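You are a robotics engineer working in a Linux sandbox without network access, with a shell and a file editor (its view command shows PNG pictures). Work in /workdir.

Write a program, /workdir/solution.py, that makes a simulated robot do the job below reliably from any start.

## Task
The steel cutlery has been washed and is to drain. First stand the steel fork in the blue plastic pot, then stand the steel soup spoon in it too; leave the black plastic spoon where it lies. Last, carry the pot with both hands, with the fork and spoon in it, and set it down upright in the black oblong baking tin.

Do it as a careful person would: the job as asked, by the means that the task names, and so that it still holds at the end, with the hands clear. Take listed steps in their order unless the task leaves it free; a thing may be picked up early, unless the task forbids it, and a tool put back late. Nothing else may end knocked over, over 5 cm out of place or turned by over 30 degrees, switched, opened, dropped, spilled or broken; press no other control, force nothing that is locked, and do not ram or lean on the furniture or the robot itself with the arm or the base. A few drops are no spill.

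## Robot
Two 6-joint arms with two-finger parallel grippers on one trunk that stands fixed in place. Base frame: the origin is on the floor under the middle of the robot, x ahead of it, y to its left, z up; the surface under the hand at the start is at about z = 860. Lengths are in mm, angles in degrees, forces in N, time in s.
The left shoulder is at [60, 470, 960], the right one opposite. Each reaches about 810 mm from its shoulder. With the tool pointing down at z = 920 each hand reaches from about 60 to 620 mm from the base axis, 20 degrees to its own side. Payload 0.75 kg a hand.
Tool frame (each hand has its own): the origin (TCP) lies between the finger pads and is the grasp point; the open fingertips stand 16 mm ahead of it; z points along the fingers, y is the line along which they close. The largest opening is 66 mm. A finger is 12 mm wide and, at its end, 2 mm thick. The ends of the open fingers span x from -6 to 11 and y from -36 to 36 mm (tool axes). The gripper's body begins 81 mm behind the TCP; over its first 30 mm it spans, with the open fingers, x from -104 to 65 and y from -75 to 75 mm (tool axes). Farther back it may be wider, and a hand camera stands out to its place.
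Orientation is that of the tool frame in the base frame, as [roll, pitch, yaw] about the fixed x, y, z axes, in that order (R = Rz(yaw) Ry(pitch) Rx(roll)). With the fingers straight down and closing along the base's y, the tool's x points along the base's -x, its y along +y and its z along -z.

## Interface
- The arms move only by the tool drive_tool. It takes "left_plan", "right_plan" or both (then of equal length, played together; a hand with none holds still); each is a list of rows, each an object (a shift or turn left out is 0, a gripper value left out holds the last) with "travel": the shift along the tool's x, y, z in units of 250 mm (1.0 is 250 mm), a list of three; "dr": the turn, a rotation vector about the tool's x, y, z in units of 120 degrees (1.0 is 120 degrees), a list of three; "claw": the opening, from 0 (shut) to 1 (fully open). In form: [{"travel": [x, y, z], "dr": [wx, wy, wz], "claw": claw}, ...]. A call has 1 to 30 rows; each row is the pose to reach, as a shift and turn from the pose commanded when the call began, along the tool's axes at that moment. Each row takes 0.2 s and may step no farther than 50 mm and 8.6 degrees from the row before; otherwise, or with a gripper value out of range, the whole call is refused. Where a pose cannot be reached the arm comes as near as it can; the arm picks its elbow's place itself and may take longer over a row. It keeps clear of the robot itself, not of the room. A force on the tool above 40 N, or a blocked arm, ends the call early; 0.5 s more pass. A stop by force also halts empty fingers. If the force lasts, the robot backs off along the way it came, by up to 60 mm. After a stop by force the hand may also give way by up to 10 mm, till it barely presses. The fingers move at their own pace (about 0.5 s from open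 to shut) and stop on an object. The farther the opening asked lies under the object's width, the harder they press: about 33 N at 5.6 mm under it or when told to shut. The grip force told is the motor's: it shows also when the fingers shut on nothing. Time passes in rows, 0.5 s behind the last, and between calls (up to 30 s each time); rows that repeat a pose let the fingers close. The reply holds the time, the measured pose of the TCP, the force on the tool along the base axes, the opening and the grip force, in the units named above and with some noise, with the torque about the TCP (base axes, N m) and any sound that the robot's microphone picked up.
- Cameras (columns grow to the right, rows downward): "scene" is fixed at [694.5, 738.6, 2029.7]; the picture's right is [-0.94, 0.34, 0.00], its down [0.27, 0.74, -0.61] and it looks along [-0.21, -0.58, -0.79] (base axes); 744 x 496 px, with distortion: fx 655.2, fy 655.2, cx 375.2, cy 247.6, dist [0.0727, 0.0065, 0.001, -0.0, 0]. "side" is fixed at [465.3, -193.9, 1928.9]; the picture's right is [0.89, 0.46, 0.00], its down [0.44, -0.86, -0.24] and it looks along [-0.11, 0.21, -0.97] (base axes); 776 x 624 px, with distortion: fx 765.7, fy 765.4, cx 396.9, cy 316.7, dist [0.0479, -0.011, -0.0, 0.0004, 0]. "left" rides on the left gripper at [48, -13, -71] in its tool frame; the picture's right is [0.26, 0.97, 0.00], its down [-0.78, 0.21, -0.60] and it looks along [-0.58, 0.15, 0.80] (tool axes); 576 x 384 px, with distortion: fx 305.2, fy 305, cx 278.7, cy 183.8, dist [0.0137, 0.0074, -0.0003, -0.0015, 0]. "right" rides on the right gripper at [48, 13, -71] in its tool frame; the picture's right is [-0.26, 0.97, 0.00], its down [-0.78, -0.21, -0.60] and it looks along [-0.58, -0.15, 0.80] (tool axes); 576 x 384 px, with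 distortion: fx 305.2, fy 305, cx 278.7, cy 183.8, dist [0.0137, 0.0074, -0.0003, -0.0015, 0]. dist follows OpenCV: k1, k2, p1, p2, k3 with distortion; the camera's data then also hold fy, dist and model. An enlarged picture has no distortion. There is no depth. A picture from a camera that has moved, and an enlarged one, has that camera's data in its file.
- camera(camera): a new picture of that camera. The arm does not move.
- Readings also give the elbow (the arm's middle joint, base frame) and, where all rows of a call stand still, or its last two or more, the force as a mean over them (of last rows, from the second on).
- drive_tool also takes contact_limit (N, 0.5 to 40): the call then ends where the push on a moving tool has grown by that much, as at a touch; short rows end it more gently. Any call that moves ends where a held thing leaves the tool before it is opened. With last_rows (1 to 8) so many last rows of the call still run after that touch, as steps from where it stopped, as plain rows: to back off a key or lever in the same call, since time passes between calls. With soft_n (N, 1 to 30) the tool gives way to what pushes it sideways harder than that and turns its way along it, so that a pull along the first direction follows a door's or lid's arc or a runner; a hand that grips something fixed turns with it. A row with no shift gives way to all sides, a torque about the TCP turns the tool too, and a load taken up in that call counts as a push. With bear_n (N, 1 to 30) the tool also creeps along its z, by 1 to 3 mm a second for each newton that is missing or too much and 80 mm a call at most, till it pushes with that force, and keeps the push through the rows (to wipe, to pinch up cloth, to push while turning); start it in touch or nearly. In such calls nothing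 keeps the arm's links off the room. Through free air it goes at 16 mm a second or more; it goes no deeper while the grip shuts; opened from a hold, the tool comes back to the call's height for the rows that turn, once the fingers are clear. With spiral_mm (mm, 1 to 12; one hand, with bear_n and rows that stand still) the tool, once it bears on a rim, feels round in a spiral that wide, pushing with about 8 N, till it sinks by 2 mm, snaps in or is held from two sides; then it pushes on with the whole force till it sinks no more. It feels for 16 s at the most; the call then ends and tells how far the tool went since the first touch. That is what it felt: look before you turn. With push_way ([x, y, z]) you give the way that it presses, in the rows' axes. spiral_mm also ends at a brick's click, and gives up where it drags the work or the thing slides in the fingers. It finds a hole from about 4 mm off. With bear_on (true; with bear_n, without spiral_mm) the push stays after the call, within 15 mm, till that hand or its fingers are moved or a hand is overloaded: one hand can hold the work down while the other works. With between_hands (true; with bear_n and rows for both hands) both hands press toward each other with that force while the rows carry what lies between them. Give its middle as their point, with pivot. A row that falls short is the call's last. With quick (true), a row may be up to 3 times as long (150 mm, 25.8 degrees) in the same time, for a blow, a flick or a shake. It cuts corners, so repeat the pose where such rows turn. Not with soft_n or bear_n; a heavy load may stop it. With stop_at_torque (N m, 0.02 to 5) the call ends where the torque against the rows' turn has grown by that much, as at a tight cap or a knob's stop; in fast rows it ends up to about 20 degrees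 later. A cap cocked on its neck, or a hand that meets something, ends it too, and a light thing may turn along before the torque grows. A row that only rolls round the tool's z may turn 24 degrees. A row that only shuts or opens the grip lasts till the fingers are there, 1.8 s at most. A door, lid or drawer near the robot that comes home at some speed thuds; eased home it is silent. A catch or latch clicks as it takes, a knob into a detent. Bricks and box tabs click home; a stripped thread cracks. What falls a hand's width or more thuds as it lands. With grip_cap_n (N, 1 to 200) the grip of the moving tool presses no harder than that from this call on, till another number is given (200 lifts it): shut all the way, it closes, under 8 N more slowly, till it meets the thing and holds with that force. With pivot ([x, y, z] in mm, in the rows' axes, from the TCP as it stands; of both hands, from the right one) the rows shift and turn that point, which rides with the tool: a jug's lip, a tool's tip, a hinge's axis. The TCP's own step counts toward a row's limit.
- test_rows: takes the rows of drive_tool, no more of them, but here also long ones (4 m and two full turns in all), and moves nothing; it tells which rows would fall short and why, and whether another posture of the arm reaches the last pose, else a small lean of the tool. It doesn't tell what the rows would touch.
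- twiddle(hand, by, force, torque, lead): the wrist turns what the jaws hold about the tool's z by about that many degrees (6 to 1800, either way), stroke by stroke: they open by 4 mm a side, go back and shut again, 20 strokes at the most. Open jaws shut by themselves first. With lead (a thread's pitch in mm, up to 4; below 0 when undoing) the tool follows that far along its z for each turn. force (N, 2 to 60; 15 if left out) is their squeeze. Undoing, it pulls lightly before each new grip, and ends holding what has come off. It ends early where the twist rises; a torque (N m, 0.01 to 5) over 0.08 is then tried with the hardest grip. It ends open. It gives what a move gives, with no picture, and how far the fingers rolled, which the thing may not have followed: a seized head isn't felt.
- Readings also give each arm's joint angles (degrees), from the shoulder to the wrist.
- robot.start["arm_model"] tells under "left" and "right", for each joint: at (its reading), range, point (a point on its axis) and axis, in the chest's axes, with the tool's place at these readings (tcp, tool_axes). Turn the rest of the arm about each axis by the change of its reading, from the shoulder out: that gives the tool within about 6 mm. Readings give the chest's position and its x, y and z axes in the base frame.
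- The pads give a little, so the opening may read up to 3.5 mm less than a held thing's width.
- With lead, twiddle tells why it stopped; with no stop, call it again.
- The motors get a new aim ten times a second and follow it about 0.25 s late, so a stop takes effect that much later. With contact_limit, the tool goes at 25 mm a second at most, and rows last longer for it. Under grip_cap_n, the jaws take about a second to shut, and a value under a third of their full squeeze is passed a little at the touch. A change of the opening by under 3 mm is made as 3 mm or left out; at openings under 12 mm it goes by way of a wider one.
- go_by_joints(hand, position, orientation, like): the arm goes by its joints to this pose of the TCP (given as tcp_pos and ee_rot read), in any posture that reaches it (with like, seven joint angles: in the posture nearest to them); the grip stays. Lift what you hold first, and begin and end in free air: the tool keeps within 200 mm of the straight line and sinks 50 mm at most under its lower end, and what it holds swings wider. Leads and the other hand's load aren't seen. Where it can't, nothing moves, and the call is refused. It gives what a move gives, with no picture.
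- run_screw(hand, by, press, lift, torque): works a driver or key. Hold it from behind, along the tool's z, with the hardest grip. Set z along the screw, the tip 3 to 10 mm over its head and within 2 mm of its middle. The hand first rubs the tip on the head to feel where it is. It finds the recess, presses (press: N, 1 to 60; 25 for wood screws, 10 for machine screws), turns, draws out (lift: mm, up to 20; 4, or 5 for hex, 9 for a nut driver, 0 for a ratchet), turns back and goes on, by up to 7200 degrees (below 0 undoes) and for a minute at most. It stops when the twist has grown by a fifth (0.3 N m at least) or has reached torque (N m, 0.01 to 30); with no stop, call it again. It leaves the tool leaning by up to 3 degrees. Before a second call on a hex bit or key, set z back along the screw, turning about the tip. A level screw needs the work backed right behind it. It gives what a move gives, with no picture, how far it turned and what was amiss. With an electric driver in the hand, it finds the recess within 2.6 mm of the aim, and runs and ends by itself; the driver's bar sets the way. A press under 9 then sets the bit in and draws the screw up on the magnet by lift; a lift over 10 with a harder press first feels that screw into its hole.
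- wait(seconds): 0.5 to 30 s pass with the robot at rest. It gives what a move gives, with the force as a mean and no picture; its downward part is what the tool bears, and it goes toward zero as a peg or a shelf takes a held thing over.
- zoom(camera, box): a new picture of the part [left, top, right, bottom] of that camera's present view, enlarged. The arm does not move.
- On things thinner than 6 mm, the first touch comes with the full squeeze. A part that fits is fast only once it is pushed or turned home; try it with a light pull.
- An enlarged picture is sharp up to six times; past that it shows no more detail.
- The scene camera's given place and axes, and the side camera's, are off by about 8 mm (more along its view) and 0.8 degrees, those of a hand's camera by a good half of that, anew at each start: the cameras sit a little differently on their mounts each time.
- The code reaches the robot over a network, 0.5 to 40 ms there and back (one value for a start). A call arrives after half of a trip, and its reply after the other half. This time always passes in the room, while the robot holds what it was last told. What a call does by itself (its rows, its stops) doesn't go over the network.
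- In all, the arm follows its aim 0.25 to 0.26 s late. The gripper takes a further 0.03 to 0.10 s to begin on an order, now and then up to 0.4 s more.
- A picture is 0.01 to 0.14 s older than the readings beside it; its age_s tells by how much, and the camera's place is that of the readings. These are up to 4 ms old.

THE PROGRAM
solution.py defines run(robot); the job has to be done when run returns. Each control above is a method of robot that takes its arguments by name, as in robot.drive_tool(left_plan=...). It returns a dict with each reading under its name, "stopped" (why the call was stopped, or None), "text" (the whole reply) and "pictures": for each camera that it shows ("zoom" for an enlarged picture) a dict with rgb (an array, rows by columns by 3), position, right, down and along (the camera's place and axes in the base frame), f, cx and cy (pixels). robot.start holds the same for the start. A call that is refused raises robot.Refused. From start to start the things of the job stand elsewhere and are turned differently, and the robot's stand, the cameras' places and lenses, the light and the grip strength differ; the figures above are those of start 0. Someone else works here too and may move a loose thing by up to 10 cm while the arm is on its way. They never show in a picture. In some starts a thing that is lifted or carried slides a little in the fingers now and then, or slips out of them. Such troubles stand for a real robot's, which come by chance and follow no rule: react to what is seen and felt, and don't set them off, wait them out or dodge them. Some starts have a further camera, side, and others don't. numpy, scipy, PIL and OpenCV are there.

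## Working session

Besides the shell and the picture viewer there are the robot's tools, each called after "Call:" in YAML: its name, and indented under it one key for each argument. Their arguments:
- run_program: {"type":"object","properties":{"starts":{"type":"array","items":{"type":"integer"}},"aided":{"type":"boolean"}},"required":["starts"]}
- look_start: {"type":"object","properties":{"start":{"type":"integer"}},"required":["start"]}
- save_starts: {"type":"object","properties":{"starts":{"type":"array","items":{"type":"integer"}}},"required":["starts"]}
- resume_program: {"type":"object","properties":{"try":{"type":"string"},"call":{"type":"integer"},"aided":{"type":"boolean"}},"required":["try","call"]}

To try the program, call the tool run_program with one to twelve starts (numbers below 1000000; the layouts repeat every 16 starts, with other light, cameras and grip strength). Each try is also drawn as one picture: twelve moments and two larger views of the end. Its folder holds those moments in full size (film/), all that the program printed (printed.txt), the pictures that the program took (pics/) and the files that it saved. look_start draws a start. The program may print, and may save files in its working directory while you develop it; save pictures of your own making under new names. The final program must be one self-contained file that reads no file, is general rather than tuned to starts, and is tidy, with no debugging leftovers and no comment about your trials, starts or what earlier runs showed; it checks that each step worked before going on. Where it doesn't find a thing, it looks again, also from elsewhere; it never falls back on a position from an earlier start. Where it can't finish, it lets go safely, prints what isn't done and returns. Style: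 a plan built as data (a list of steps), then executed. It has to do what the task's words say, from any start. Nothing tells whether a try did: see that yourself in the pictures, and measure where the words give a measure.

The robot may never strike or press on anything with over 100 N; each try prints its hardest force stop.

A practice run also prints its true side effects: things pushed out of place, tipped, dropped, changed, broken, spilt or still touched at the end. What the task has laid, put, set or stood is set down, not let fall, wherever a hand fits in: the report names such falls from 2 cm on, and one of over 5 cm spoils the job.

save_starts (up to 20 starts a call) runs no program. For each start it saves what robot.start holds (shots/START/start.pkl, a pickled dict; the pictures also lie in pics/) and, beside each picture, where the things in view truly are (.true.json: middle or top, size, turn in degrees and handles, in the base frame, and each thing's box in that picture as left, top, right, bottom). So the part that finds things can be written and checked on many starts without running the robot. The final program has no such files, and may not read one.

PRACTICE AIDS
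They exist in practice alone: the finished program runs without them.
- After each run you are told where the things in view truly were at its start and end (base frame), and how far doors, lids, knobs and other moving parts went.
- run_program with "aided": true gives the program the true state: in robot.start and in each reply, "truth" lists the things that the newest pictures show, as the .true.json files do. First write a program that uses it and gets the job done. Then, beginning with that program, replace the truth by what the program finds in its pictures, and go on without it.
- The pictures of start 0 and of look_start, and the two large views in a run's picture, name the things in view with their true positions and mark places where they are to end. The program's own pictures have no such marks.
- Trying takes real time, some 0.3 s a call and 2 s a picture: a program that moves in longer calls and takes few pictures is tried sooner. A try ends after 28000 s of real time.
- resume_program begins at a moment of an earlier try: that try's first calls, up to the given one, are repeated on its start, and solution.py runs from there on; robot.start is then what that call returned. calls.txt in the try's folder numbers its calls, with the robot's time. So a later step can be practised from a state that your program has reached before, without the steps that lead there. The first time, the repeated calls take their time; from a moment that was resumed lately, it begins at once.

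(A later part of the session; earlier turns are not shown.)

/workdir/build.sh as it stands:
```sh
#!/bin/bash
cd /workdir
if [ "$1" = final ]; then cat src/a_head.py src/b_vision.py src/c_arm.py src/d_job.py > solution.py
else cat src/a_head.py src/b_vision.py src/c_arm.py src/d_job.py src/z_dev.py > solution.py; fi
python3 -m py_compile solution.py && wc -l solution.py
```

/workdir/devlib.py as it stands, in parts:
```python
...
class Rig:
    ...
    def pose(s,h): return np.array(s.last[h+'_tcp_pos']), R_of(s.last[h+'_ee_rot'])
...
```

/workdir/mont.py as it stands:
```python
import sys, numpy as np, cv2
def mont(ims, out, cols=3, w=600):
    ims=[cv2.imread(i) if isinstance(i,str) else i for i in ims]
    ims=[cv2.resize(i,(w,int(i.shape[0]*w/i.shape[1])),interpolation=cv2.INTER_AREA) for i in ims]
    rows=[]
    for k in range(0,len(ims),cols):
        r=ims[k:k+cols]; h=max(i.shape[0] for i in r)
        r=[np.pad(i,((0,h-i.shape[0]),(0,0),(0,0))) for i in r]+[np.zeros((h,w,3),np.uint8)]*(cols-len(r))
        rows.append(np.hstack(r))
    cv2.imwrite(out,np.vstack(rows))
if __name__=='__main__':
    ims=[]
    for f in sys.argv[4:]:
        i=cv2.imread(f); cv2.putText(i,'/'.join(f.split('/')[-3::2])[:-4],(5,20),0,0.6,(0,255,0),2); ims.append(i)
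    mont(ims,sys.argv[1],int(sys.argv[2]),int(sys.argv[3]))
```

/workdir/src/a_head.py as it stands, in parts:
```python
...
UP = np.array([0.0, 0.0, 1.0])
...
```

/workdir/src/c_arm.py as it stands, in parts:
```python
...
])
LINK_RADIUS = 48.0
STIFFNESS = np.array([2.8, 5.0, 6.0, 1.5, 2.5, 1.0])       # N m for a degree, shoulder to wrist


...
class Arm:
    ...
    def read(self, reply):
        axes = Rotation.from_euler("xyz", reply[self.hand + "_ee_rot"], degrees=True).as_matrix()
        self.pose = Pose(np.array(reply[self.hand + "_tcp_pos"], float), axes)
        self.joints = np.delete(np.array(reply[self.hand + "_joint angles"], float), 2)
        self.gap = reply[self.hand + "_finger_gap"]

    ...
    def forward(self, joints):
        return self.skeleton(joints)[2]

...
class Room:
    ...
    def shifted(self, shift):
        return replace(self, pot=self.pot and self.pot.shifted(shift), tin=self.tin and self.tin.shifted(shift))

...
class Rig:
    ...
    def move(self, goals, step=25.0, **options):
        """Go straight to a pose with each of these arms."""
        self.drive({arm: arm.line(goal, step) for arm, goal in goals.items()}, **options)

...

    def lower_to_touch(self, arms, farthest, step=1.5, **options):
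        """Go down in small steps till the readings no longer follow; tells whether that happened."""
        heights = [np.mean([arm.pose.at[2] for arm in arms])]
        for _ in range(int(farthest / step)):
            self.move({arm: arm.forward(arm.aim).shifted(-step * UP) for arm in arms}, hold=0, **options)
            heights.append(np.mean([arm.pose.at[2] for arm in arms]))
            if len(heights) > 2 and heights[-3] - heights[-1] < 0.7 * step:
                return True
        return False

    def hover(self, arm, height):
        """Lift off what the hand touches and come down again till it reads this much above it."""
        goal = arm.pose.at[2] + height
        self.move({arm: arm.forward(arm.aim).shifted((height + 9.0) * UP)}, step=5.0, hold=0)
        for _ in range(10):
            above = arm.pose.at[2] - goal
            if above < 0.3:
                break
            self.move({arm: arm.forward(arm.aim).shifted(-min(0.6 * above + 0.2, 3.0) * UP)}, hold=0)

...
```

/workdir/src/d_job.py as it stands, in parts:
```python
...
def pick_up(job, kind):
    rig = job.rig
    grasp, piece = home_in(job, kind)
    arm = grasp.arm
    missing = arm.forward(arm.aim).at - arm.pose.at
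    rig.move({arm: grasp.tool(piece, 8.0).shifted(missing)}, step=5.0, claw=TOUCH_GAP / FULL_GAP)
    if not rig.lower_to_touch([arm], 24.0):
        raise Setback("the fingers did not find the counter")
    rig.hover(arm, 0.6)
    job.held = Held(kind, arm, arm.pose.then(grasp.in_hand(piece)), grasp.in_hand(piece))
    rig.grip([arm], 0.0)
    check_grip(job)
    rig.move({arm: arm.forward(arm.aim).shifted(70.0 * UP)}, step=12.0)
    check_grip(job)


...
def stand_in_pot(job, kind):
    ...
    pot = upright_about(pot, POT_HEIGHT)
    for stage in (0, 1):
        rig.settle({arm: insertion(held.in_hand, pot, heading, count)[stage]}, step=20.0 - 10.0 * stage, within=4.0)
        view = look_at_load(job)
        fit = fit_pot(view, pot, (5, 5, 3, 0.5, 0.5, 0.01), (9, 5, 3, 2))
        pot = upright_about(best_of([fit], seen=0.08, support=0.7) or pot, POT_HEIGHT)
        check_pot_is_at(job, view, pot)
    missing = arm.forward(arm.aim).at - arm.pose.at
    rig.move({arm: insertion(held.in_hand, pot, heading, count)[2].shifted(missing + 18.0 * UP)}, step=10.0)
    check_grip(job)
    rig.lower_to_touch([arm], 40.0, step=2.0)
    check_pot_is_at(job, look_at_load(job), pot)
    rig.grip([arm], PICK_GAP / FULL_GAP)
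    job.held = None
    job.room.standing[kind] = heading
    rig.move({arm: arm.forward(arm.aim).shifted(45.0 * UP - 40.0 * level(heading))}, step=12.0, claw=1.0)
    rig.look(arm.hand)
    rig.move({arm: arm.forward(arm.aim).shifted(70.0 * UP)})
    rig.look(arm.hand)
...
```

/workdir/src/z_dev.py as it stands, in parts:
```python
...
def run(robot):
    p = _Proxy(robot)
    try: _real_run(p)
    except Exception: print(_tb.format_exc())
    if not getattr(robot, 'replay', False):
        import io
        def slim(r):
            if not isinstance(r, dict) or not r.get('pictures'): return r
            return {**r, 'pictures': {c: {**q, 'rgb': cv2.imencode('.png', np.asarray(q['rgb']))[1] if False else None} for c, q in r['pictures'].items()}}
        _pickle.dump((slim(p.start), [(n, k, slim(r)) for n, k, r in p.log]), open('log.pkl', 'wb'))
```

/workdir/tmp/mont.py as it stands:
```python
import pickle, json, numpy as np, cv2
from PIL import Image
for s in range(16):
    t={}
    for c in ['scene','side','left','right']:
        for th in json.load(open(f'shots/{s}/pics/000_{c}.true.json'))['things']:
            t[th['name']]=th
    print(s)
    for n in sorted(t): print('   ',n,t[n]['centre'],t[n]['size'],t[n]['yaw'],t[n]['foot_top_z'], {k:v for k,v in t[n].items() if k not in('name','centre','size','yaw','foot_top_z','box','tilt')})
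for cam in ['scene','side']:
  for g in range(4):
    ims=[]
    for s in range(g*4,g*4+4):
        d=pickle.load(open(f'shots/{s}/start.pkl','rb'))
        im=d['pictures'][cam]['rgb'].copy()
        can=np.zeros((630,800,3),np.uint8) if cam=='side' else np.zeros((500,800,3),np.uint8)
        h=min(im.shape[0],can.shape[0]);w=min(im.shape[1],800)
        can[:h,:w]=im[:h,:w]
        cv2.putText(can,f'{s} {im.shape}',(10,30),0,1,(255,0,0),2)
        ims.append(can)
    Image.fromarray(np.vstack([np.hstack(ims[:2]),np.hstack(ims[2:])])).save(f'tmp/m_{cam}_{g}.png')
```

```bash
cd /workdir && sed -i "s/if not getattr(robot, 'replay', False):/if getattr(robot, 'replay', False) is not True:/" src/z_dev.py; cut -c1-200 runs/010_start0/trace.txt | sed -n '/== stand the fork/,/== take the pot/p' | grep -v "park\|survey\|sight\|find_tin\|recognise" | head -170
```

```text
== stand the fork in the pot
[38] t=52.7 move<rise<stand_in_pot l n=7 p=[ 291.7  239.3 1058.1] d=[-1.3  1.4 -1.9] dR=[ 0.3  0.  -0.4] F=[0.1, -2.5, -8.8] gap=12.0 g=33.0
      TRUTH [39] fork ([292.0, 181.0, 1042.0], -90.0, 1) [1037.0, 1048.0]
   [39] best_of look_at_load 0.60/0.83 0.59/0.90 0.60/0.84 [] -> <[ 290.6  279.4 1050.6] h-88 t4.8>
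   [39] pot_lookout  [] -> <[ 327.   168.4 1169.6] h0 t165.2>
[40] t=58.2 travel<stand_in_pot l n=24 p=[ 326.8  169.  1169.9] d=[-0.2  0.6  0.3] dR=[-0.2 -0.1  0.2] F=[-6.2, 9.3, -9.0] gap=12.0 g=32.7
      TRUTH [41] fork ([280.0, 168.0, 1132.0], -180.0, 24) [1090.0, 1174.0]
   [41] best_of look_at_load 0.56/0.82 0.56/0.76 0.59/0.74 [] -> <[ 367.3  170.6 1178.5] h-178 t28.8>
   [41] best_of pot_near 0.94/1.00 0.94/1.00 0.94/1.00 [] -> <[376.2  57.2 861.7] h0 t0.2>
   [41] pot_mismatch  [] -> 0.04
[42] t=61.4 move<settle<stand_in_pot l n=12 p=[ 401.6   58.2 1145.5] d=[-2.5  0.3 -1. ] dR=[-0.2  0.4 -0.2] F=[0.0, -0.1, 4.7] gap=12.0 g=33.3
      TRUTH [43] fork ([395.0, 58.0, 1086.0], 175.0, 69) [996.0, 1176.0]
   [43] best_of look_at_load 0.56/0.82 0.54/0.84 0.56/0.78 [] -> <[ 424.5   58.1 1178.7] h180 t73.7>
   [43] best_of stand_in_pot 0.41/1.00 [] -> <[372.8  57.7 863.2] h-0 t0.0>
   [43] pot_mismatch  [] -> 0.01
[44] t=63.5 move<settle<stand_in_pot l n=7 p=[ 399.3   56.4 1100. ] d=[-1.1 -1.6 -2.5] dR=[-0.1  0.5  0.2] F=[8.3, -19.9, 2.0] gap=12.0 g=33.1
      TRUTH [45] fork ([392.0, 56.0, 1040.0], 176.0, 68) [951.0, 1130.0]
   [45] best_of look_at_load 0.62/0.74 0.56/0.87 0.57/0.78 [] -> <[ 424.4   56.1 1135.6] h-178 t72.6>
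   [45] best_of stand_in_pot 0.26/1.00 [] -> <[372.4  58.4 864.4] h0 t0.0>
   [45] pot_mismatch  [] -> 0.00
[46] t=65.9 move<stand_in_pot l n=9 p=[ 399.6   61.8 1037.9] d=[-2.   0.8 -0.4] dR=[-0.5  0.3  0. ] F=[-0.4, -2.5, 6.4] gap=12.0 g=33.3
[47] t=66.8 move<lower_to_touch<stand_in_pot l n=2 p=[ 400.8   61.8 1035.3] d=[-0.8  0.8 -1. ] dR=[-0.5  0.3  0.1] F=[0.0, -1.7, 5.6] gap=12.0 g=32.7
[48] t=67.8 move<lower_to_touch<stand_in_pot l n=2 p=[ 401.4   61.6 1032.9] d=[-0.2  0.6 -1.4] dR=[-0.4  0.4  0.1] F=[0.1, -3.2, 5.5] gap=12.0 g=32.9
[49] t=68.7 move<lower_to_touch<stand_in_pot l n=2 p=[ 401.5   61.7 1032.4] d=[-0.1  0.7  0.1] dR=[-0.5  0.4  0.1] F=[1.1, -1.8, 5.7] gap=12.0 g=33.2
[50] t=69.6 move<lower_to_touch<stand_in_pot l n=2 p=[ 401.7   61.  1028.6] d=[ 0.1 -0.  -1.7] dR=[-0.4  0.4  0. ] F=[-1.4, -0.9, 6.5] gap=12.0 g=32.8
[51] t=70.5 move<lower_to_touch<stand_in_pot l n=2 p=[ 401.6   61.2 1026.9] d=[ 0.   0.2 -1.4] dR=[-0.4  0.4  0.2] F=[-0.3, -2.2, 5.6] gap=12.0 g=33.4
[52] t=71.5 move<lower_to_touch<stand_in_pot l n=2 p=[ 401.6   61.1 1024.6] d=[ 0.   0.1 -1.7] dR=[-0.4  0.4  0.2] F=[0.0, -3.1, 4.7] gap=12.0 g=33.1
[53] t=72.4 move<lower_to_touch<stand_in_pot l n=2 p=[ 401.6   61.4 1023.3] d=[ 0.   0.4 -1. ] dR=[-0.5  0.4  0.1] F=[-0.1, -2.5, 5.2] gap=12.0 g=32.7
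[54] t=73.3 move<lower_to_touch<stand_in_pot l n=2 p=[ 401.4   62.4 1020. ] d=[-0.2  1.4 -2.3] dR=[-0.3  0.4  0.2] F=[0.4, -3.1, 5.6] gap=12.0 g=32.8
[55] t=74.2 move<lower_to_touch<stand_in_pot l n=2 p=[ 401.5   62.  1019.2] d=[-0.1  1.  -1.1] dR=[-0.5  0.4  0. ] F=[0.9, -2.3, 5.2] gap=12.0 g=33.5
[56] t=75.2 move<lower_to_touch<stand_in_pot l n=2 p=[ 401.5   62.  1018. ] d=[-0.1  1.  -0.3] dR=[-0.5  0.3  0.1] F=[0.9, -2.2, 5.3] gap=12.0 g=32.9
[57] t=76.1 move<lower_to_touch<stand_in_pot l n=2 p=[ 401.8   61.4 1015.6] d=[ 0.2  0.4 -0.7] dR=[-0.5  0.3  0.1] F=[-0.5, -2.5, 5.7] gap=12.0 g=33.0
[58] t=77.0 move<lower_to_touch<stand_in_pot l n=2 p=[ 401.7   61.7 1013.5] d=[ 0.1  0.7 -0.8] dR=[-0.5  0.3  0.1] F=[0.7, -3.0, 5.6] gap=12.0 g=32.6
[59] t=78.0 move<lower_to_touch<stand_in_pot l n=2 p=[ 401.7   61.9 1011.5] d=[ 0.1  0.9 -0.8] dR=[-0.5  0.3  0.1] F=[-0.2, -2.6, 5.9] gap=12.0 g=32.7
[60] t=78.9 move<lower_to_touch<stand_in_pot l n=2 p=[ 401.9   62.2 1011.4] d=[0.3 1.2 1.1] dR=[-0.6  0.1  0.3] F=[0.8, -1.9, 6.0] gap=12.0 g=33.0
[61] t=79.8 move<lower_to_touch<stand_in_pot l n=2 p=[ 402.1   62.1 1011.1] d=[0.5 1.1 2.8] dR=[-0.7 -0.1  0.2] F=[1.2, -2.2, 8.1] gap=12.0 g=32.5
      TRUTH [62] fork ([396.0, 61.0, 951.0], 175.0, 69) [861.0, 1042.0]
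   [62] best_of look_at_load 0.55/0.91 0.57/0.71 0.56/0.82 [] -> <[ 427.4   60.7 1042.6] h178 t70.6>
   [62] pot_mismatch  [] -> 0.01
[63] t=82.9 grip<stand_in_pot l n=7 p=[ 402.3   62.  1011.6] d=[0.7 1.  3.3] dR=[-0.6 -0.1  0.1] F=[-0.7, 5.6, -2.2] gap=35.9 g=0.1
[64] t=85.0 move<stand_in_pot l n=8 p=[ 360.3   59.5 1050.9] d=[-1.3 -1.5 -2.4] dR=[0.1 0.3 0.3] F=[2.5, -3.4, -7.1] gap=66.0 g=0.0
      TRUTH [65] fork ([392.0, 60.0, 941.0], 173.0, 57) [859.0, 1023.0]
[66] t=86.9 move<stand_in_pot l n=5 p=[ 359.3   61.2 1120.9] d=[-2.3  0.2 -2.4] dR=[0.2 0.2 0.1] F=[1.0, -1.8, -8.6] gap=66.0 g=0.1
== pick up the spoon
   [81] choose_grasp  [] -> Grasp(right s49 a0)
[82] t=105.4 travel<home_in<pick_up r n=30 p=[ 332.4  -81.8 1042.9] d=[-15.  -12.6  11.6] dR=[-2.1 -1.3  9.5] F=[-10.4, -14.2, -6.2] gap=66.0 g=0.2
[83] t=107.1 travel<home_in<pick_up r n=6 p=[ 347.4  -70.1 1032.9] d=[ 0.  -0.9  1.6] dR=[ 0.2 -0.2  0.2] F=[-8.8, -11.7, -3.6] gap=66.0 g=0.0
   [84] choose_grasp  [] -> Grasp(right s42 a-10)
[87] t=110.4 move<settle<home_in r n=10 p=[372.  -60.3 924.6] d=[-0.2  1.5  1.4] dR=[-0.  -0.1 -0.1] F=[-13.8, -15.2, -1.7] gap=36.1 g=0.0
[88] t=111.5 move<settle<home_in r n=3 p=[372.4 -60.8 922.1] d=[0.  2.6 0.2] dR=[ 0.3 -0.  -0.1] F=[13.5, 17.6, 0.4] gap=36.1 g=0.0
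   [89] best_of home_in 1.00/1.00 1.00/0.38 1.00/1.00 1.00/1.00 1.00/0.40 1.00/1.00 1.00/1.00 1.00/0.40 1.00/1.00 [] -> <[378.5 -50.1 871.4] h-95 t1.7>
[92] t=113.7 move<settle<home_in r n=5 p=[373.2 -97.2 898.4] d=[-0.8  0.6 -1.7] dR=[ 0.1 -0.   0.2] F=[13.0, 16.5, -1.0] gap=36.1 g=0.0
   [93] best_of home_in 1.00/1.00 1.00/1.00 1.00/1.00 1.00/1.00 0.98/0.33 1.00/1.00 1.00/1.00 1.00/1.00 1.00/1.00 [] -> <[378.2 -51.  870.3] h-96 t2.2>
[94] t=115.5 move<pick_up r n=4 p=[374.7 -99.6 892.5] d=[ 0.4 -0.4  1.5] dR=[ 0.3  0.1 -0. ] F=[1.8, 2.4, 6.1] gap=26.9 g=0.0
[95] t=116.4 move<lower_to_touch<pick_up r n=2 p=[374.4 -99.6 890.7] d=[ 0.1 -0.4  1.2] dR=[ 0.3  0.1 -0.1] F=[1.0, 1.0, 5.6] gap=26.9 g=0.1
[96] t=117.3 move<lower_to_touch<pick_up r n=2 p=[374.5 -99.8 888.2] d=[ 0.2 -0.6  0.2] dR=[ 0.1  0.2 -0.1] F=[-4.2, -3.8, 3.7] gap=26.9 g=0.1
[97] t=118.3 move<lower_to_touch<pick_up r n=2 p=[374.9 -99.5 887.8] d=[ 0.6 -0.3  1.3] dR=[ 0.2  0.2 -0.1] F=[-2.2, -0.9, 4.5] gap=26.9 g=0.0
[98] t=119.2 move<lower_to_touch<pick_up r n=2 p=[375.3 -98.8 887.6] d=[1.  0.4 2.6] dR=[ 0.4 -0.  -0.1] F=[1.5, 2.4, 6.5] gap=26.9 g=0.0
[99] t=120.3 move<hover<pick_up r n=3 p=[ 375.1 -101.1  890.4] d=[ 0.8 -1.9 -4.2] dR=[-0.3  0.1 -0.1] F=[1.2, -0.3, -10.1] gap=26.9 g=0.0
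[100] t=121.2 move<hover<pick_up r n=2 p=[ 374.6 -100.   889.9] d=[ 0.3 -0.8 -3.2] dR=[-0.2  0.  -0.1] F=[6.1, 6.5, 4.2] gap=26.9 g=0.0
[101] t=122.2 move<hover<pick_up r n=2 p=[374.8 -99.9 889. ] d=[ 0.5 -0.7 -2.9] dR=[-0.1 -0.1 -0.1] F=[5.4, 5.3, 4.6] gap=26.9 g=0.0
[102] t=123.1 move<hover<pick_up r n=2 p=[374.9 -99.8 888.7] d=[ 0.6 -0.6 -2.5] dR=[-0.  -0.2 -0.2] F=[4.5, 4.4, 5.3] gap=26.9 g=0.1
[103] t=124.0 move<hover<pick_up r n=2 p=[374.7 -99.9 888.5] d=[ 0.4 -0.7 -2.2] dR=[-0.  -0.1 -0.1] F=[3.6, 4.5, 4.6] gap=26.9 g=0.0
[104] t=126.2 grip<pick_up r n=7 p=[ 374.7 -100.3  888.3] d=[ 0.4 -1.1 -2.4] dR=[-0.1  0.  -0.1] F=[-4.3, -3.3, 1.8] gap=0.0 g=25.8
Could not pick up the spoon: the spoon is not in the hand.
== pick up the spoon
   [111] choose_grasp  [] -> Grasp(right s42 a0)
[112] t=145.7 travel<home_in<pick_up r n=30 p=[ 340.6  -65.1 1044.6] d=[-10.5  -7.9   6.2] dR=[-1.9 -1.1  5.6] F=[-12.0, -13.9, -5.5] gap=66.0 g=0.0
[113] t=147.2 travel<home_in<pick_up r n=5 p=[ 350.4  -57.3 1038.9] d=[-0.7 -0.1  0.5] dR=[-0.  -0.2  0.3] F=[-11.8, -14.6, -5.4] gap=66.0 g=0.0
   [114] choose_grasp  [] -> Grasp(right s49 a0)
[117] t=150.6 move<settle<home_in r n=10 p=[370.  -62.3 925.8] d=[-0.6  1.   0.3] dR=[ 0.1  0.1 -0.2] F=[-14.3, -17.5, -2.9] gap=36.1 g=0.1
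   [118] best_of home_in 1.00/1.00 1.00/0.39 1.00/1.00 1.00/1.00 1.00/0.32 1.00/1.00 1.00/1.00 1.00/0.40 1.00/1.00 [] -> <[377.  -50.3 869.8] h-95 t1.6>
[121] t=153.0 move<settle<home_in r n=6 p=[ 371.4 -101.8  898.4] d=[-0.9  0.4 -0.3] dR=[ 0.4 -0.   0.1] F=[15.1, 18.1, -1.5] gap=36.1 g=0.1
   [122] best_of home_in 0.89/1.00 0.89/1.00 0.83/0.34 0.89/1.00 0.89/1.00 0.83/0.36 0.90/1.00 0.90/1.00 0.84/0.34 [] -> <[376.9 -48.9 870.4] h-95 t2.1>
[123] t=154.6 move<pick_up r n=4 p=[ 372.8 -102.1  890.3] d=[-0.  -0.9  0.7] dR=[ 0.1  0.3 -0. ] F=[-5.4, -6.5, 2.6] gap=26.9 g=0.1
[124] t=155.5 move<lower_to_touch<pick_up r n=2 p=[ 373.3 -101.5  889.8] d=[ 0.5 -0.3  1.7] dR=[ 0.3  0.1 -0. ] F=[0.0, -1.1, 5.1] gap=26.9 g=0.1
[125] t=156.4 move<lower_to_touch<pick_up r n=2 p=[ 373.5 -101.1  888.5] d=[0.7 0.1 1.9] dR=[ 0.3  0.1 -0. ] F=[-1.5, -1.2, 5.0] gap=26.9 g=0.1
[126] t=157.4 move<lower_to_touch<pick_up r n=2 p=[ 374.1 -100.5  887. ] d=[1.3 0.7 1.9] dR=[ 0.4 -0.  -0. ] F=[1.8, 2.8, 7.4] gap=26.9 g=0.1
[127] t=158.3 move<lower_to_touch<pick_up r n=2 p=[ 373.6 -101.2  884.4] d=[ 0.8 -0.   0.8] dR=[ 0.3  0.1 -0. ] F=[-2.0, -2.2, 3.2] gap=26.9 g=0.1
[128] t=159.2 move<lower_to_touch<pick_up r n=2 p=[ 373.9 -100.8  883.8] d=[1.1 0.4 1.7] dR=[ 0.4 -0.  -0. ] F=[2.5, 1.4, 5.6] gap=26.9 g=0.1
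[129] t=160.2 move<lower_to_touch<pick_up r n=2 p=[ 373.5 -101.3  882. ] d=[ 0.7 -0.1  1.4] dR=[ 0.4 -0.  -0.1] F=[2.7, 2.4, 6.0] gap=26.9 g=0.0
[130] t=161.1 move<lower_to_touch<pick_up r n=2 p=[ 373.6 -101.   880.8] d=[0.8 0.2 1.7] dR=[ 0.4  0.1 -0.1] F=[0.3, 2.8, 6.4] gap=26.9 g=0.0
[131] t=162.0 move<lower_to_touch<pick_up r n=2 p=[ 373.1 -101.7  879. ] d=[ 0.3 -0.5  1.4] dR=[ 0.3  0.1 -0.1] F=[0.7, -0.1, 5.1] gap=26.9 g=0.1
[132] t=162.9 move<lower_to_touch<pick_up r n=2 p=[ 373.1 -101.7  877.9] d=[ 0.3 -0.5  1.8] dR=[ 0.3  0.1 -0.1] F=[-1.6, -3.3, 6.6] gap=26.9 g=0.2
[133] t=163.8 move<lower_to_touch<pick_up r n=2 p=[ 373.2 -101.7  877.9] d=[ 0.4 -0.5  3.3] dR=[ 0.3  0.1 -0.1] F=[1.0, 0.3, 9.6] gap=26.9 g=0.0
[134] t=164.8 move<lower_to_touch<pick_up r n=2 p=[ 373.3 -101.7  877.8] d=[ 0.5 -0.5  4.7] dR=[ 0.3  0.1 -0.1] F=[1.5, -0.2, 12.8] gap=27.1 g=0.1
[135] t=165.9 move<hover<pick_up r n=3 p=[ 372.3 -102.1  881. ] d=[-0.5 -0.9 -1.7] dR=[-0.2  0.4 -0. ] F=[-1.1, -0.7, -10.0] gap=26.9 g=0.0
[136] t=166.8 move<hover<pick_up r n=2 p=[ 372.8 -100.7  881.2] d=[-0.   0.5  0.2] dR=[ 0.2  0.1 -0. ] F=[2.9, 3.4, 4.8] gap=26.9 g=0.0
[137] t=167.8 move<hover<pick_up r n=2 p=[ 372.4 -100.9  879.7] d=[-0.4  0.3  0.6] dR=[ 0.2  0.1 -0. ] F=[1.1, 1.4, 3.9] gap=26.9 g=0.1
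[138] t=168.7 move<hover<pick_up r n=2 p=[ 372.5 -100.7  879.4] d=[-0.3  0.5  1.3] dR=[ 0.2  0.1 -0. ] F=[-2.0, -2.5, 3.7] gap=26.9 g=0.0
[139] t=169.6 move<hover<pick_up r n=2 p=[ 372.7 -100.4  878.9] d=[-0.1  0.8  1.6] dR=[ 0.3 -0.  -0. ] F=[-1.8, -2.1, 5.3] gap=26.9 g=0.0
[140] t=170.5 move<hover<pick_up r n=2 p=[ 372.7 -100.8  878.1] d=[-0.1  0.4  1.3] dR=[ 0.2  0.1 -0. ] F=[-4.3, -3.9, 7.1] gap=26.9 g=0.4
[141] t=172.7 grip<pick_up r n=7 p=[ 371.9 -100.2  877.9] d=[-0.9  1.   1.1] dR=[0.2 0.3 0.1] F=[-6.8, -6.3, 5.1] gap=11.3 g=33.0
[142] t=174.8 move<pick_up r n=8 p=[ 372.5 -100.1  944.1] d=[-0.3  1.1 -2.7] dR=[-0.1  0.1 -0.2] F=[0.4, -1.3, -10.2] gap=11.3 g=32.6
== stand the spoon in the pot
[143] t=176.7 move<rise<stand_in_pot r n=7 p=[ 372.  -101.8 1060.4] d=[-0.8 -0.6  0.4] dR=[ 0.1 -0.  -0.2] F=[-17.3, -19.5, -12.4] gap=11.3 g=32.9
      TRUTH [144] soup spoon ([366.0, -144.0, 1046.0], -98.0, 1) [1040.0, 1052.0]
   [144] best_of look_at_load 0.50/1.00 0.49/1.00 0.49/0.99 [] -> <[ 376.9  -53.5 1051.5] h-96 t3.3>
   [144] pot_lookout  [] -> <[ 392.5   52.8 1157.8] h45 t109.7>
[145] t=183.4 travel<stand_in_pot r n=30 p=[ 418.5  -59.4 1068. ] d=[  26.  -112.2  -89.8] dR=[-105.6  -51.1   98.5] F=[14.2, 21.8, 7.1] gap=11.3 g=33.2
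[146] t=190.0 travel<stand_in_pot r n=30 p=[ 407.4   39.7 1143.7] d=[ 14.9 -13.1 -14.1] dR=[ 14.3  17.6 -13.5] F=[10.0, 20.4, 4.8] gap=11.3 g=33.4
[147] t=193.3 travel<stand_in_pot r n=14 p=[ 393.4   53.6 1154.2] d=[ 0.9  0.8 -3.6] dR=[-0.2  0.3 -0.3] F=[8.6, 19.1, 2.4] gap=11.3 g=32.9
      TRUTH [148] soup spoon ([385.0, 61.0, 1109.0], -136.0, 71) [1018.0, 1200.0]
   [148] best_of look_at_load 0.44/0.95 0.42/0.96 0.53/0.77 [] -> <[ 414.8   73.6 1202.8] h-134 t67.9>
   [148] best_of pot_near 0.31/1.00 0.31/1.00 0.30/1.00 [] -> <[378.5  43.  857. ] h-0 t0.5>
   [148] pot_mismatch  [] -> 0.00
[149] t=194.8 move<settle<stand_in_pot r n=4 p=[ 401.    70.7 1123.1] d=[-0.6  1.9  0.2] dR=[-0.   0.1  0.1] F=[-0.5, 1.1, 5.5] gap=11.3 g=32.9
      TRUTH [150] soup spoon ([392.0, 80.0, 1077.0], -138.0, 73) [985.0, 1169.0]
   [150] best_of look_at_load 0.39/0.85 0.40/0.86 0.50/0.82 [] -> <[ 419.    86.6 1166.2] h-137 t71.5>
   [150] best_of stand_in_pot 0.21/1.00 [] -> <[378.8  43.6 857.4] h0 t0.0>
   [150] pot_mismatch  [] -> 0.00
[151] t=196.7 move<settle<stand_in_pot r n=6 p=[ 401.8   66.5 1083.8] d=[0.9 0.  0.4] dR=[ 0.2  0.1 -0. ] F=[-1.2, 2.5, 4.3] gap=11.3 g=33.1
      TRUTH [152] soup spoon ([391.0, 76.0, 1037.0], -136.0, 71) [945.0, 1128.0]
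   [152] best_of look_at_load 0.48/0.87 0.46/0.88 0.53/0.80 [] -> <[ 419.5   83.7 1122. ] h-136 t70.3>
   [152] best_of stand_in_pot 0.09/0.93 [] -> <[380.5  44.9 858. ] h0 t0.0>
   [152] pot_mismatch  [] -> 0.00
[153] t=199.1 move<stand_in_pot r n=9 p=[ 390.3   57.  1024.1] d=[-0.8  0.8  1. ] dR=[0.3 0.2 0.2] F=[1.8, 2.0, 3.2] gap=11.3 g=33.3
[154] t=200.0 move<lower_to_touch<stand_in_pot r n=2 p=[ 390.7   55.7 1020.7] d=[-0.4 -0.5 -0.4] dR=[-0.2  0.2 -0. ] F=[-1.7, -2.4, 2.9] gap=11.3 g=33.0
[155] t=201.0 move<lower_to_touch<stand_in_pot r n=2 p=[ 390.6   55.7 1018.6] d=[-0.5 -0.5 -0.5] dR=[-0.2  0.1 -0. ] F=[-0.8, -2.4, 3.9] gap=11.3 g=32.8
[156] t=201.9 move<lower_to_touch<stand_in_pot r n=2 p=[ 390.9   55.8 1017.5] d=[-0.2 -0.4  0.4] dR=[-0.2  0.1 -0. ] F=[-0.8, -1.9, 3.3] gap=11.3 g=32.9
[157] t=202.8 move<lower_to_touch<stand_in_pot r n=2 p=[ 391.1   56.8 1015.2] d=[-0.   0.6  0.1] dR=[-0.1  0.  -0. ] F=[1.0, 1.0, 4.8] gap=11.3 g=32.3
[158] t=203.7 move<lower_to_touch<stand_in_pot r n=2 p=[ 391.3   56.  1013. ] d=[ 0.2 -0.2 -0.1] dR=[-0.2  0.1 -0.1] F=[-0.6, -3.5, 4.2] gap=11.3 g=32.7
[159] t=204.7 move<lower_to_touch<stand_in_pot r n=2 p=[ 391.6   56.2 1012.2] d=[0.5 0.  1.1] dR=[-0.2  0.  -0.3] F=[1.6, -0.4, 3.8] gap=11.3 g=33.2
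[160] t=205.6 move<lower_to_touch<stand_in_pot r n=2 p=[ 391.4   57.  1010.2] d=[0.3 0.8 1.1] dR=[ 0.1  0.1 -0.2] F=[0.7, 1.5, 4.4] gap=11.3 g=32.5
[161] t=206.5 move<lower_to_touch<stand_in_pot r n=2 p=[ 391.1   57.2 1007.3] d=[-0.   1.   0.2] dR=[ 0.1  0.2 -0.1] F=[1.2, 2.2, 5.5] gap=11.3 g=33.4
[162] t=207.4 move<lower_to_touch<stand_in_pot r n=2 p=[ 390.9   57.4 1005.4] d=[-0.2  1.2  0.3] dR=[0.1 0.2 0. ] F=[1.8, 1.9, 4.3] gap=11.3 g=32.8
[163] t=208.4 move<lower_to_touch<stand_in_pot r n=2 p=[ 391.    57.6 1003.6] d=[-0.1  1.4  0.5] dR=[0.1 0.2 0.1] F=[0.2, -0.8, 6.1] gap=11.3 g=32.8
[164] t=209.3 move<lower_to_touch<stand_in_pot r n=2 p=[ 391.1   57.7 1002.1] d=[-0.   1.5  1. ] dR=[0.1 0.2 0.1] F=[0.7, -0.1, 4.9] gap=11.3 g=33.3
[165] t=210.2 move<lower_to_touch<stand_in_pot r n=2 p=[ 391.6   57.6 1001.4] d=[0.5 1.4 2.3] dR=[0.2 0.2 0.1] F=[1.3, 2.7, 5.4] gap=11.3 g=33.2
[166] t=211.1 move<lower_to_touch<stand_in_pot r n=2 p=[ 391.9   57.3 1001.4] d=[0.8 1.1 4.3] dR=[0.4 0.1 0. ] F=[2.7, 2.6, 6.3] gap=11.3 g=33.0
      TRUTH [167] fork ([393.0, 64.0, 943.0], 170.0, 61) [858.0, 1027.0]
      TRUTH [167] soup spoon ([378.0, 66.0, 952.0], -136.0, 70) [861.0, 1043.0]
   [167] best_of look_at_load 0.50/0.88 0.45/0.85 0.52/0.77 [] -> <[ 411.1   76.7 1042.8] h-136 t69.1>
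   [167] pot_mismatch  [] -> 0.00
[168] t=214.7 grip<stand_in_pot r n=7 p=[ 391.7   57.6 1001.8] d=[0.6 1.4 4.7] dR=[ 0.4 -0.2  0.2] F=[1.9, 2.4, 0.4] gap=36.3 g=0.0
[169] t=216.8 move<stand_in_pot r n=8 p=[ 363.8   28.9 1040. ] d=[ 1.   1.  -2.1] dR=[ 0.1  0.4 -0.1] F=[9.2, 15.9, -4.4] gap=66.0 g=0.1
      TRUTH [170] fork ([394.0, 65.0, 942.0], 170.0, 58) [859.0, 1025.0]
      TRUTH [170] soup spoon ([383.0, 74.0, 941.0], -134.0, 57) [860.0, 1023.0]
[171] t=218.3 move<stand_in_pot r n=5 p=[ 362.    29.7 1108. ] d=[-0.8  1.8 -4.1] dR=[-0.3  0.1  0.3] F=[1.5, 0.9, -7.4] gap=66.0 g=0.0
== take the pot in both hands
```

```bash
cd /workdir && P=runs/010_start0/pics; python3 mont.py tmp/a.png 4 460 $(ls $P/*_left.png $P/*_right.png | sort | sed -n 6,33p)
```

```text
(no output)
```

View /workdir/tmp/a.png

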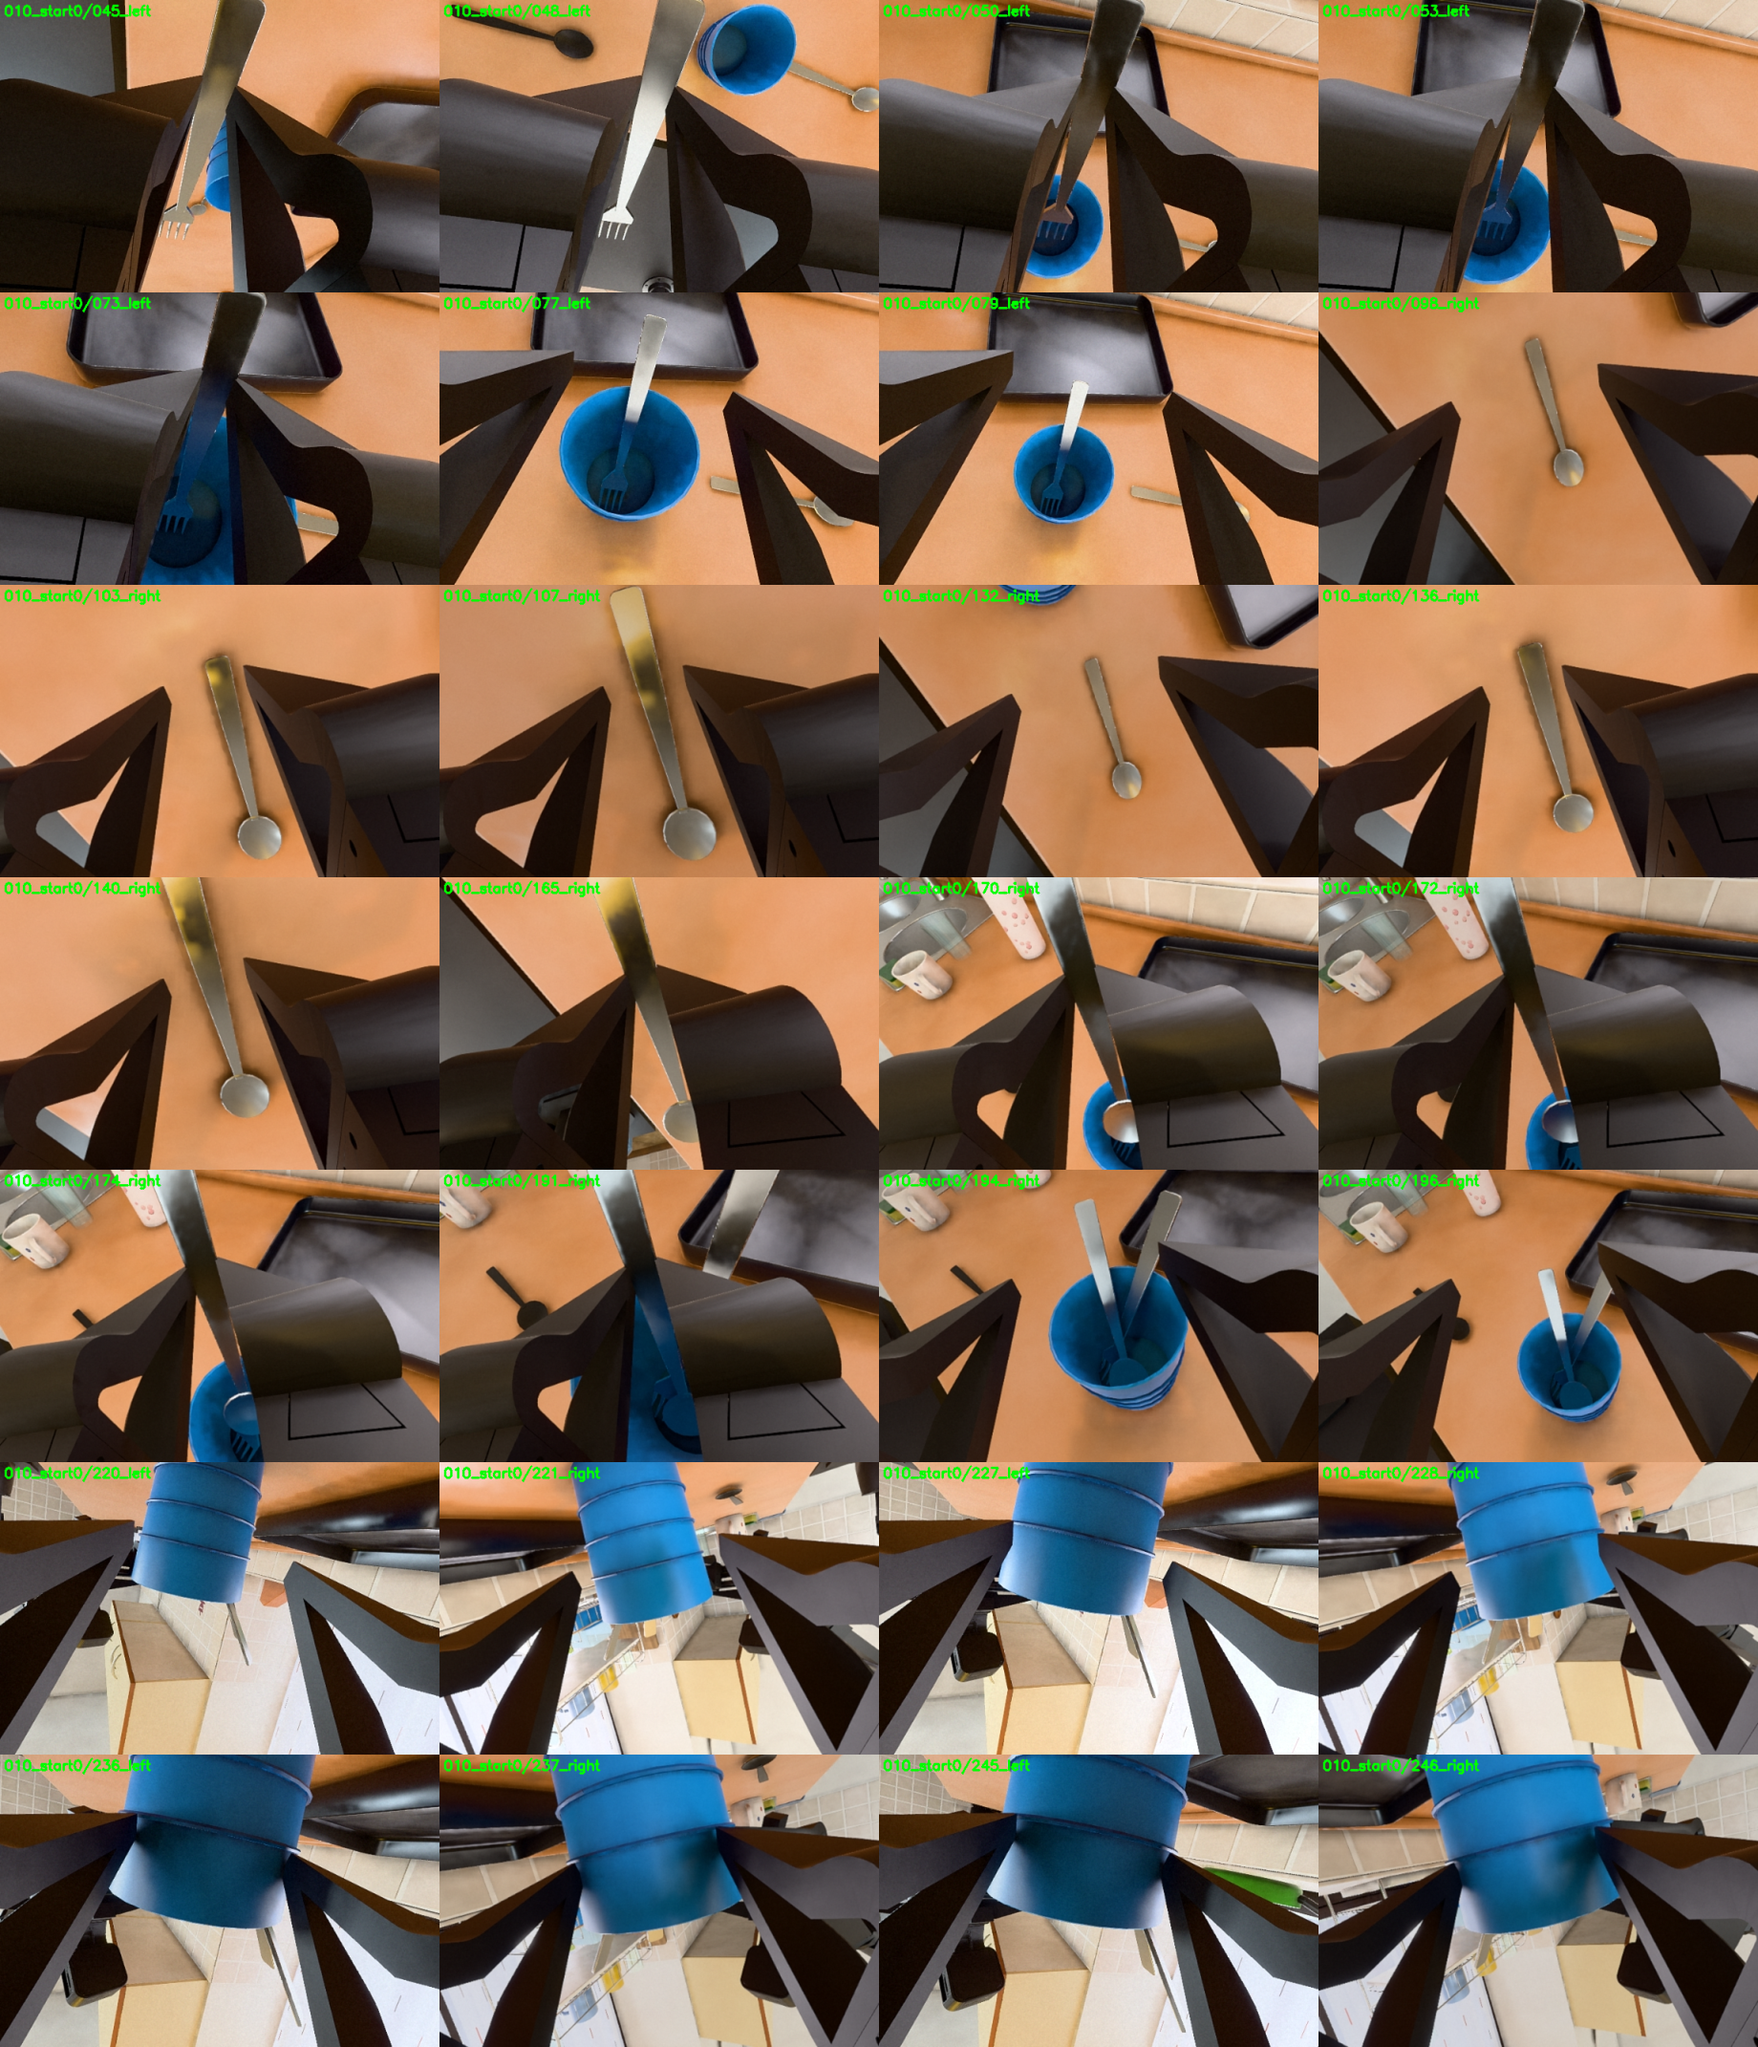

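```bash
cd /workdir && grep -n "pot_near\|pot_mismatch\|stand_in_pot 0\|Could" runs/010_start2/trace.txt | cut -c1-160 | head -20; python3 - <<'E'
p='src/c_arm.py'; s=open(p).read()
a=s.index('    def lower_to_touch('); b=s.index('    def hover(')
s=s[:a]+'''    def lower_to_touch(self, arms, farthest):
        """Go down in small steps till the readings no longer follow; tells whether that happened."""
        heights = [np.mean([arm.pose.at[2] for arm in arms])]
        for _ in range(int(farthest / TOUCH_STEP)):
            self.move({arm: arm.forward(arm.aim).shifted(-TOUCH_STEP * UP) for arm in arms}, hold=0)
            heights.append(np.mean([arm.pose.at[2] for arm in arms]))
            if len(heights) > 3 and heights[-4] - heights[-1] < TOUCH_STEP:
                return True
        return False

'''+s[b:]
s=s.replace("LINK_RADIUS = 48.0\n","LINK_RADIUS = 48.0\nTOUCH_STEP = 1.6\n")
open(p,'w').write(s)
p='src/d_job.py'; s=open(p).read()
s=s.replace(", step=2.0)",")").replace("lower_to_touch([arm], 24.0)","lower_to_touch([arm], 30.0)").replace("lower_to_touch([arm], 40.0)","lower_to_touch([arm], 42.0)").replace("missing + 18.0 * UP","missing + 12.0 * UP")
open(p,'w').write(s)
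E
./build.sh
```

```text
46:   [38] best_of pot_near 0.44/0.94 0.45/0.96 0.44/0.94 [] -> <[388.5  53.9 857.9] h-0 t2.5>
47:   [38] pot_mismatch  [] -> 0.34
53:Could not stand the fork in the pot: the pot is not under the hand.
60:   [45] best_of pot_near 0.54/1.00 0.54/1.00 0.54/1.00 [] -> <[388.2  55.9 857.3] h-0 t1.7>
61:   [45] pot_mismatch  [] -> 0.01
65:   [47] best_of stand_in_pot 0.31/1.00 [] -> <[381.4  50.6 859.5] h-0 t0.0>
66:   [47] pot_mismatch  [] -> 0.00
70:   [49] best_of stand_in_pot 0.16/0.92 [] -> <[379.1  49.8 863.8] h-0 t0.0>
71:   [49] pot_mismatch  [] -> 0.00
81:   [57] pot_mismatch  [] -> 0.00
130:   [104] best_of pot_near 0.15/1.00 0.17/1.00 0.16/1.00 [] -> <[374.6  56.  856.7] h0 t3.4>
131:   [104] pot_mismatch  [] -> 0.00
135:   [106] best_of stand_in_pot 0.15/1.00 [] -> <[378.9  52.1 856.6] h-0 t0.0>
136:   [106] pot_mismatch  [] -> 0.00
140:   [108] best_of stand_in_pot 0.06/0.00 [] -> None
141:   [108] pot_mismatch  [] -> 0.00
157:   [121] pot_mismatch  [] -> 0.00
185:   [148] best_of pot_near 0.71/0.85 0.70/0.84 0.92/0.31 [] -> <[362.7  38.2 853.4] h0 t4.2>
186:   [149] best_of pot_near 0.74/0.91 0.74/0.91 0.74/0.89 [] -> <[371.3  55.5 856.2] h0 t1.0>
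189:   [153] best_of pot_near 0.57/0.83 0.56/0.48 0.58/0.84 [] -> <[364.5  40.9 854.8] h-0 t3.5>
1472 solution.py
```

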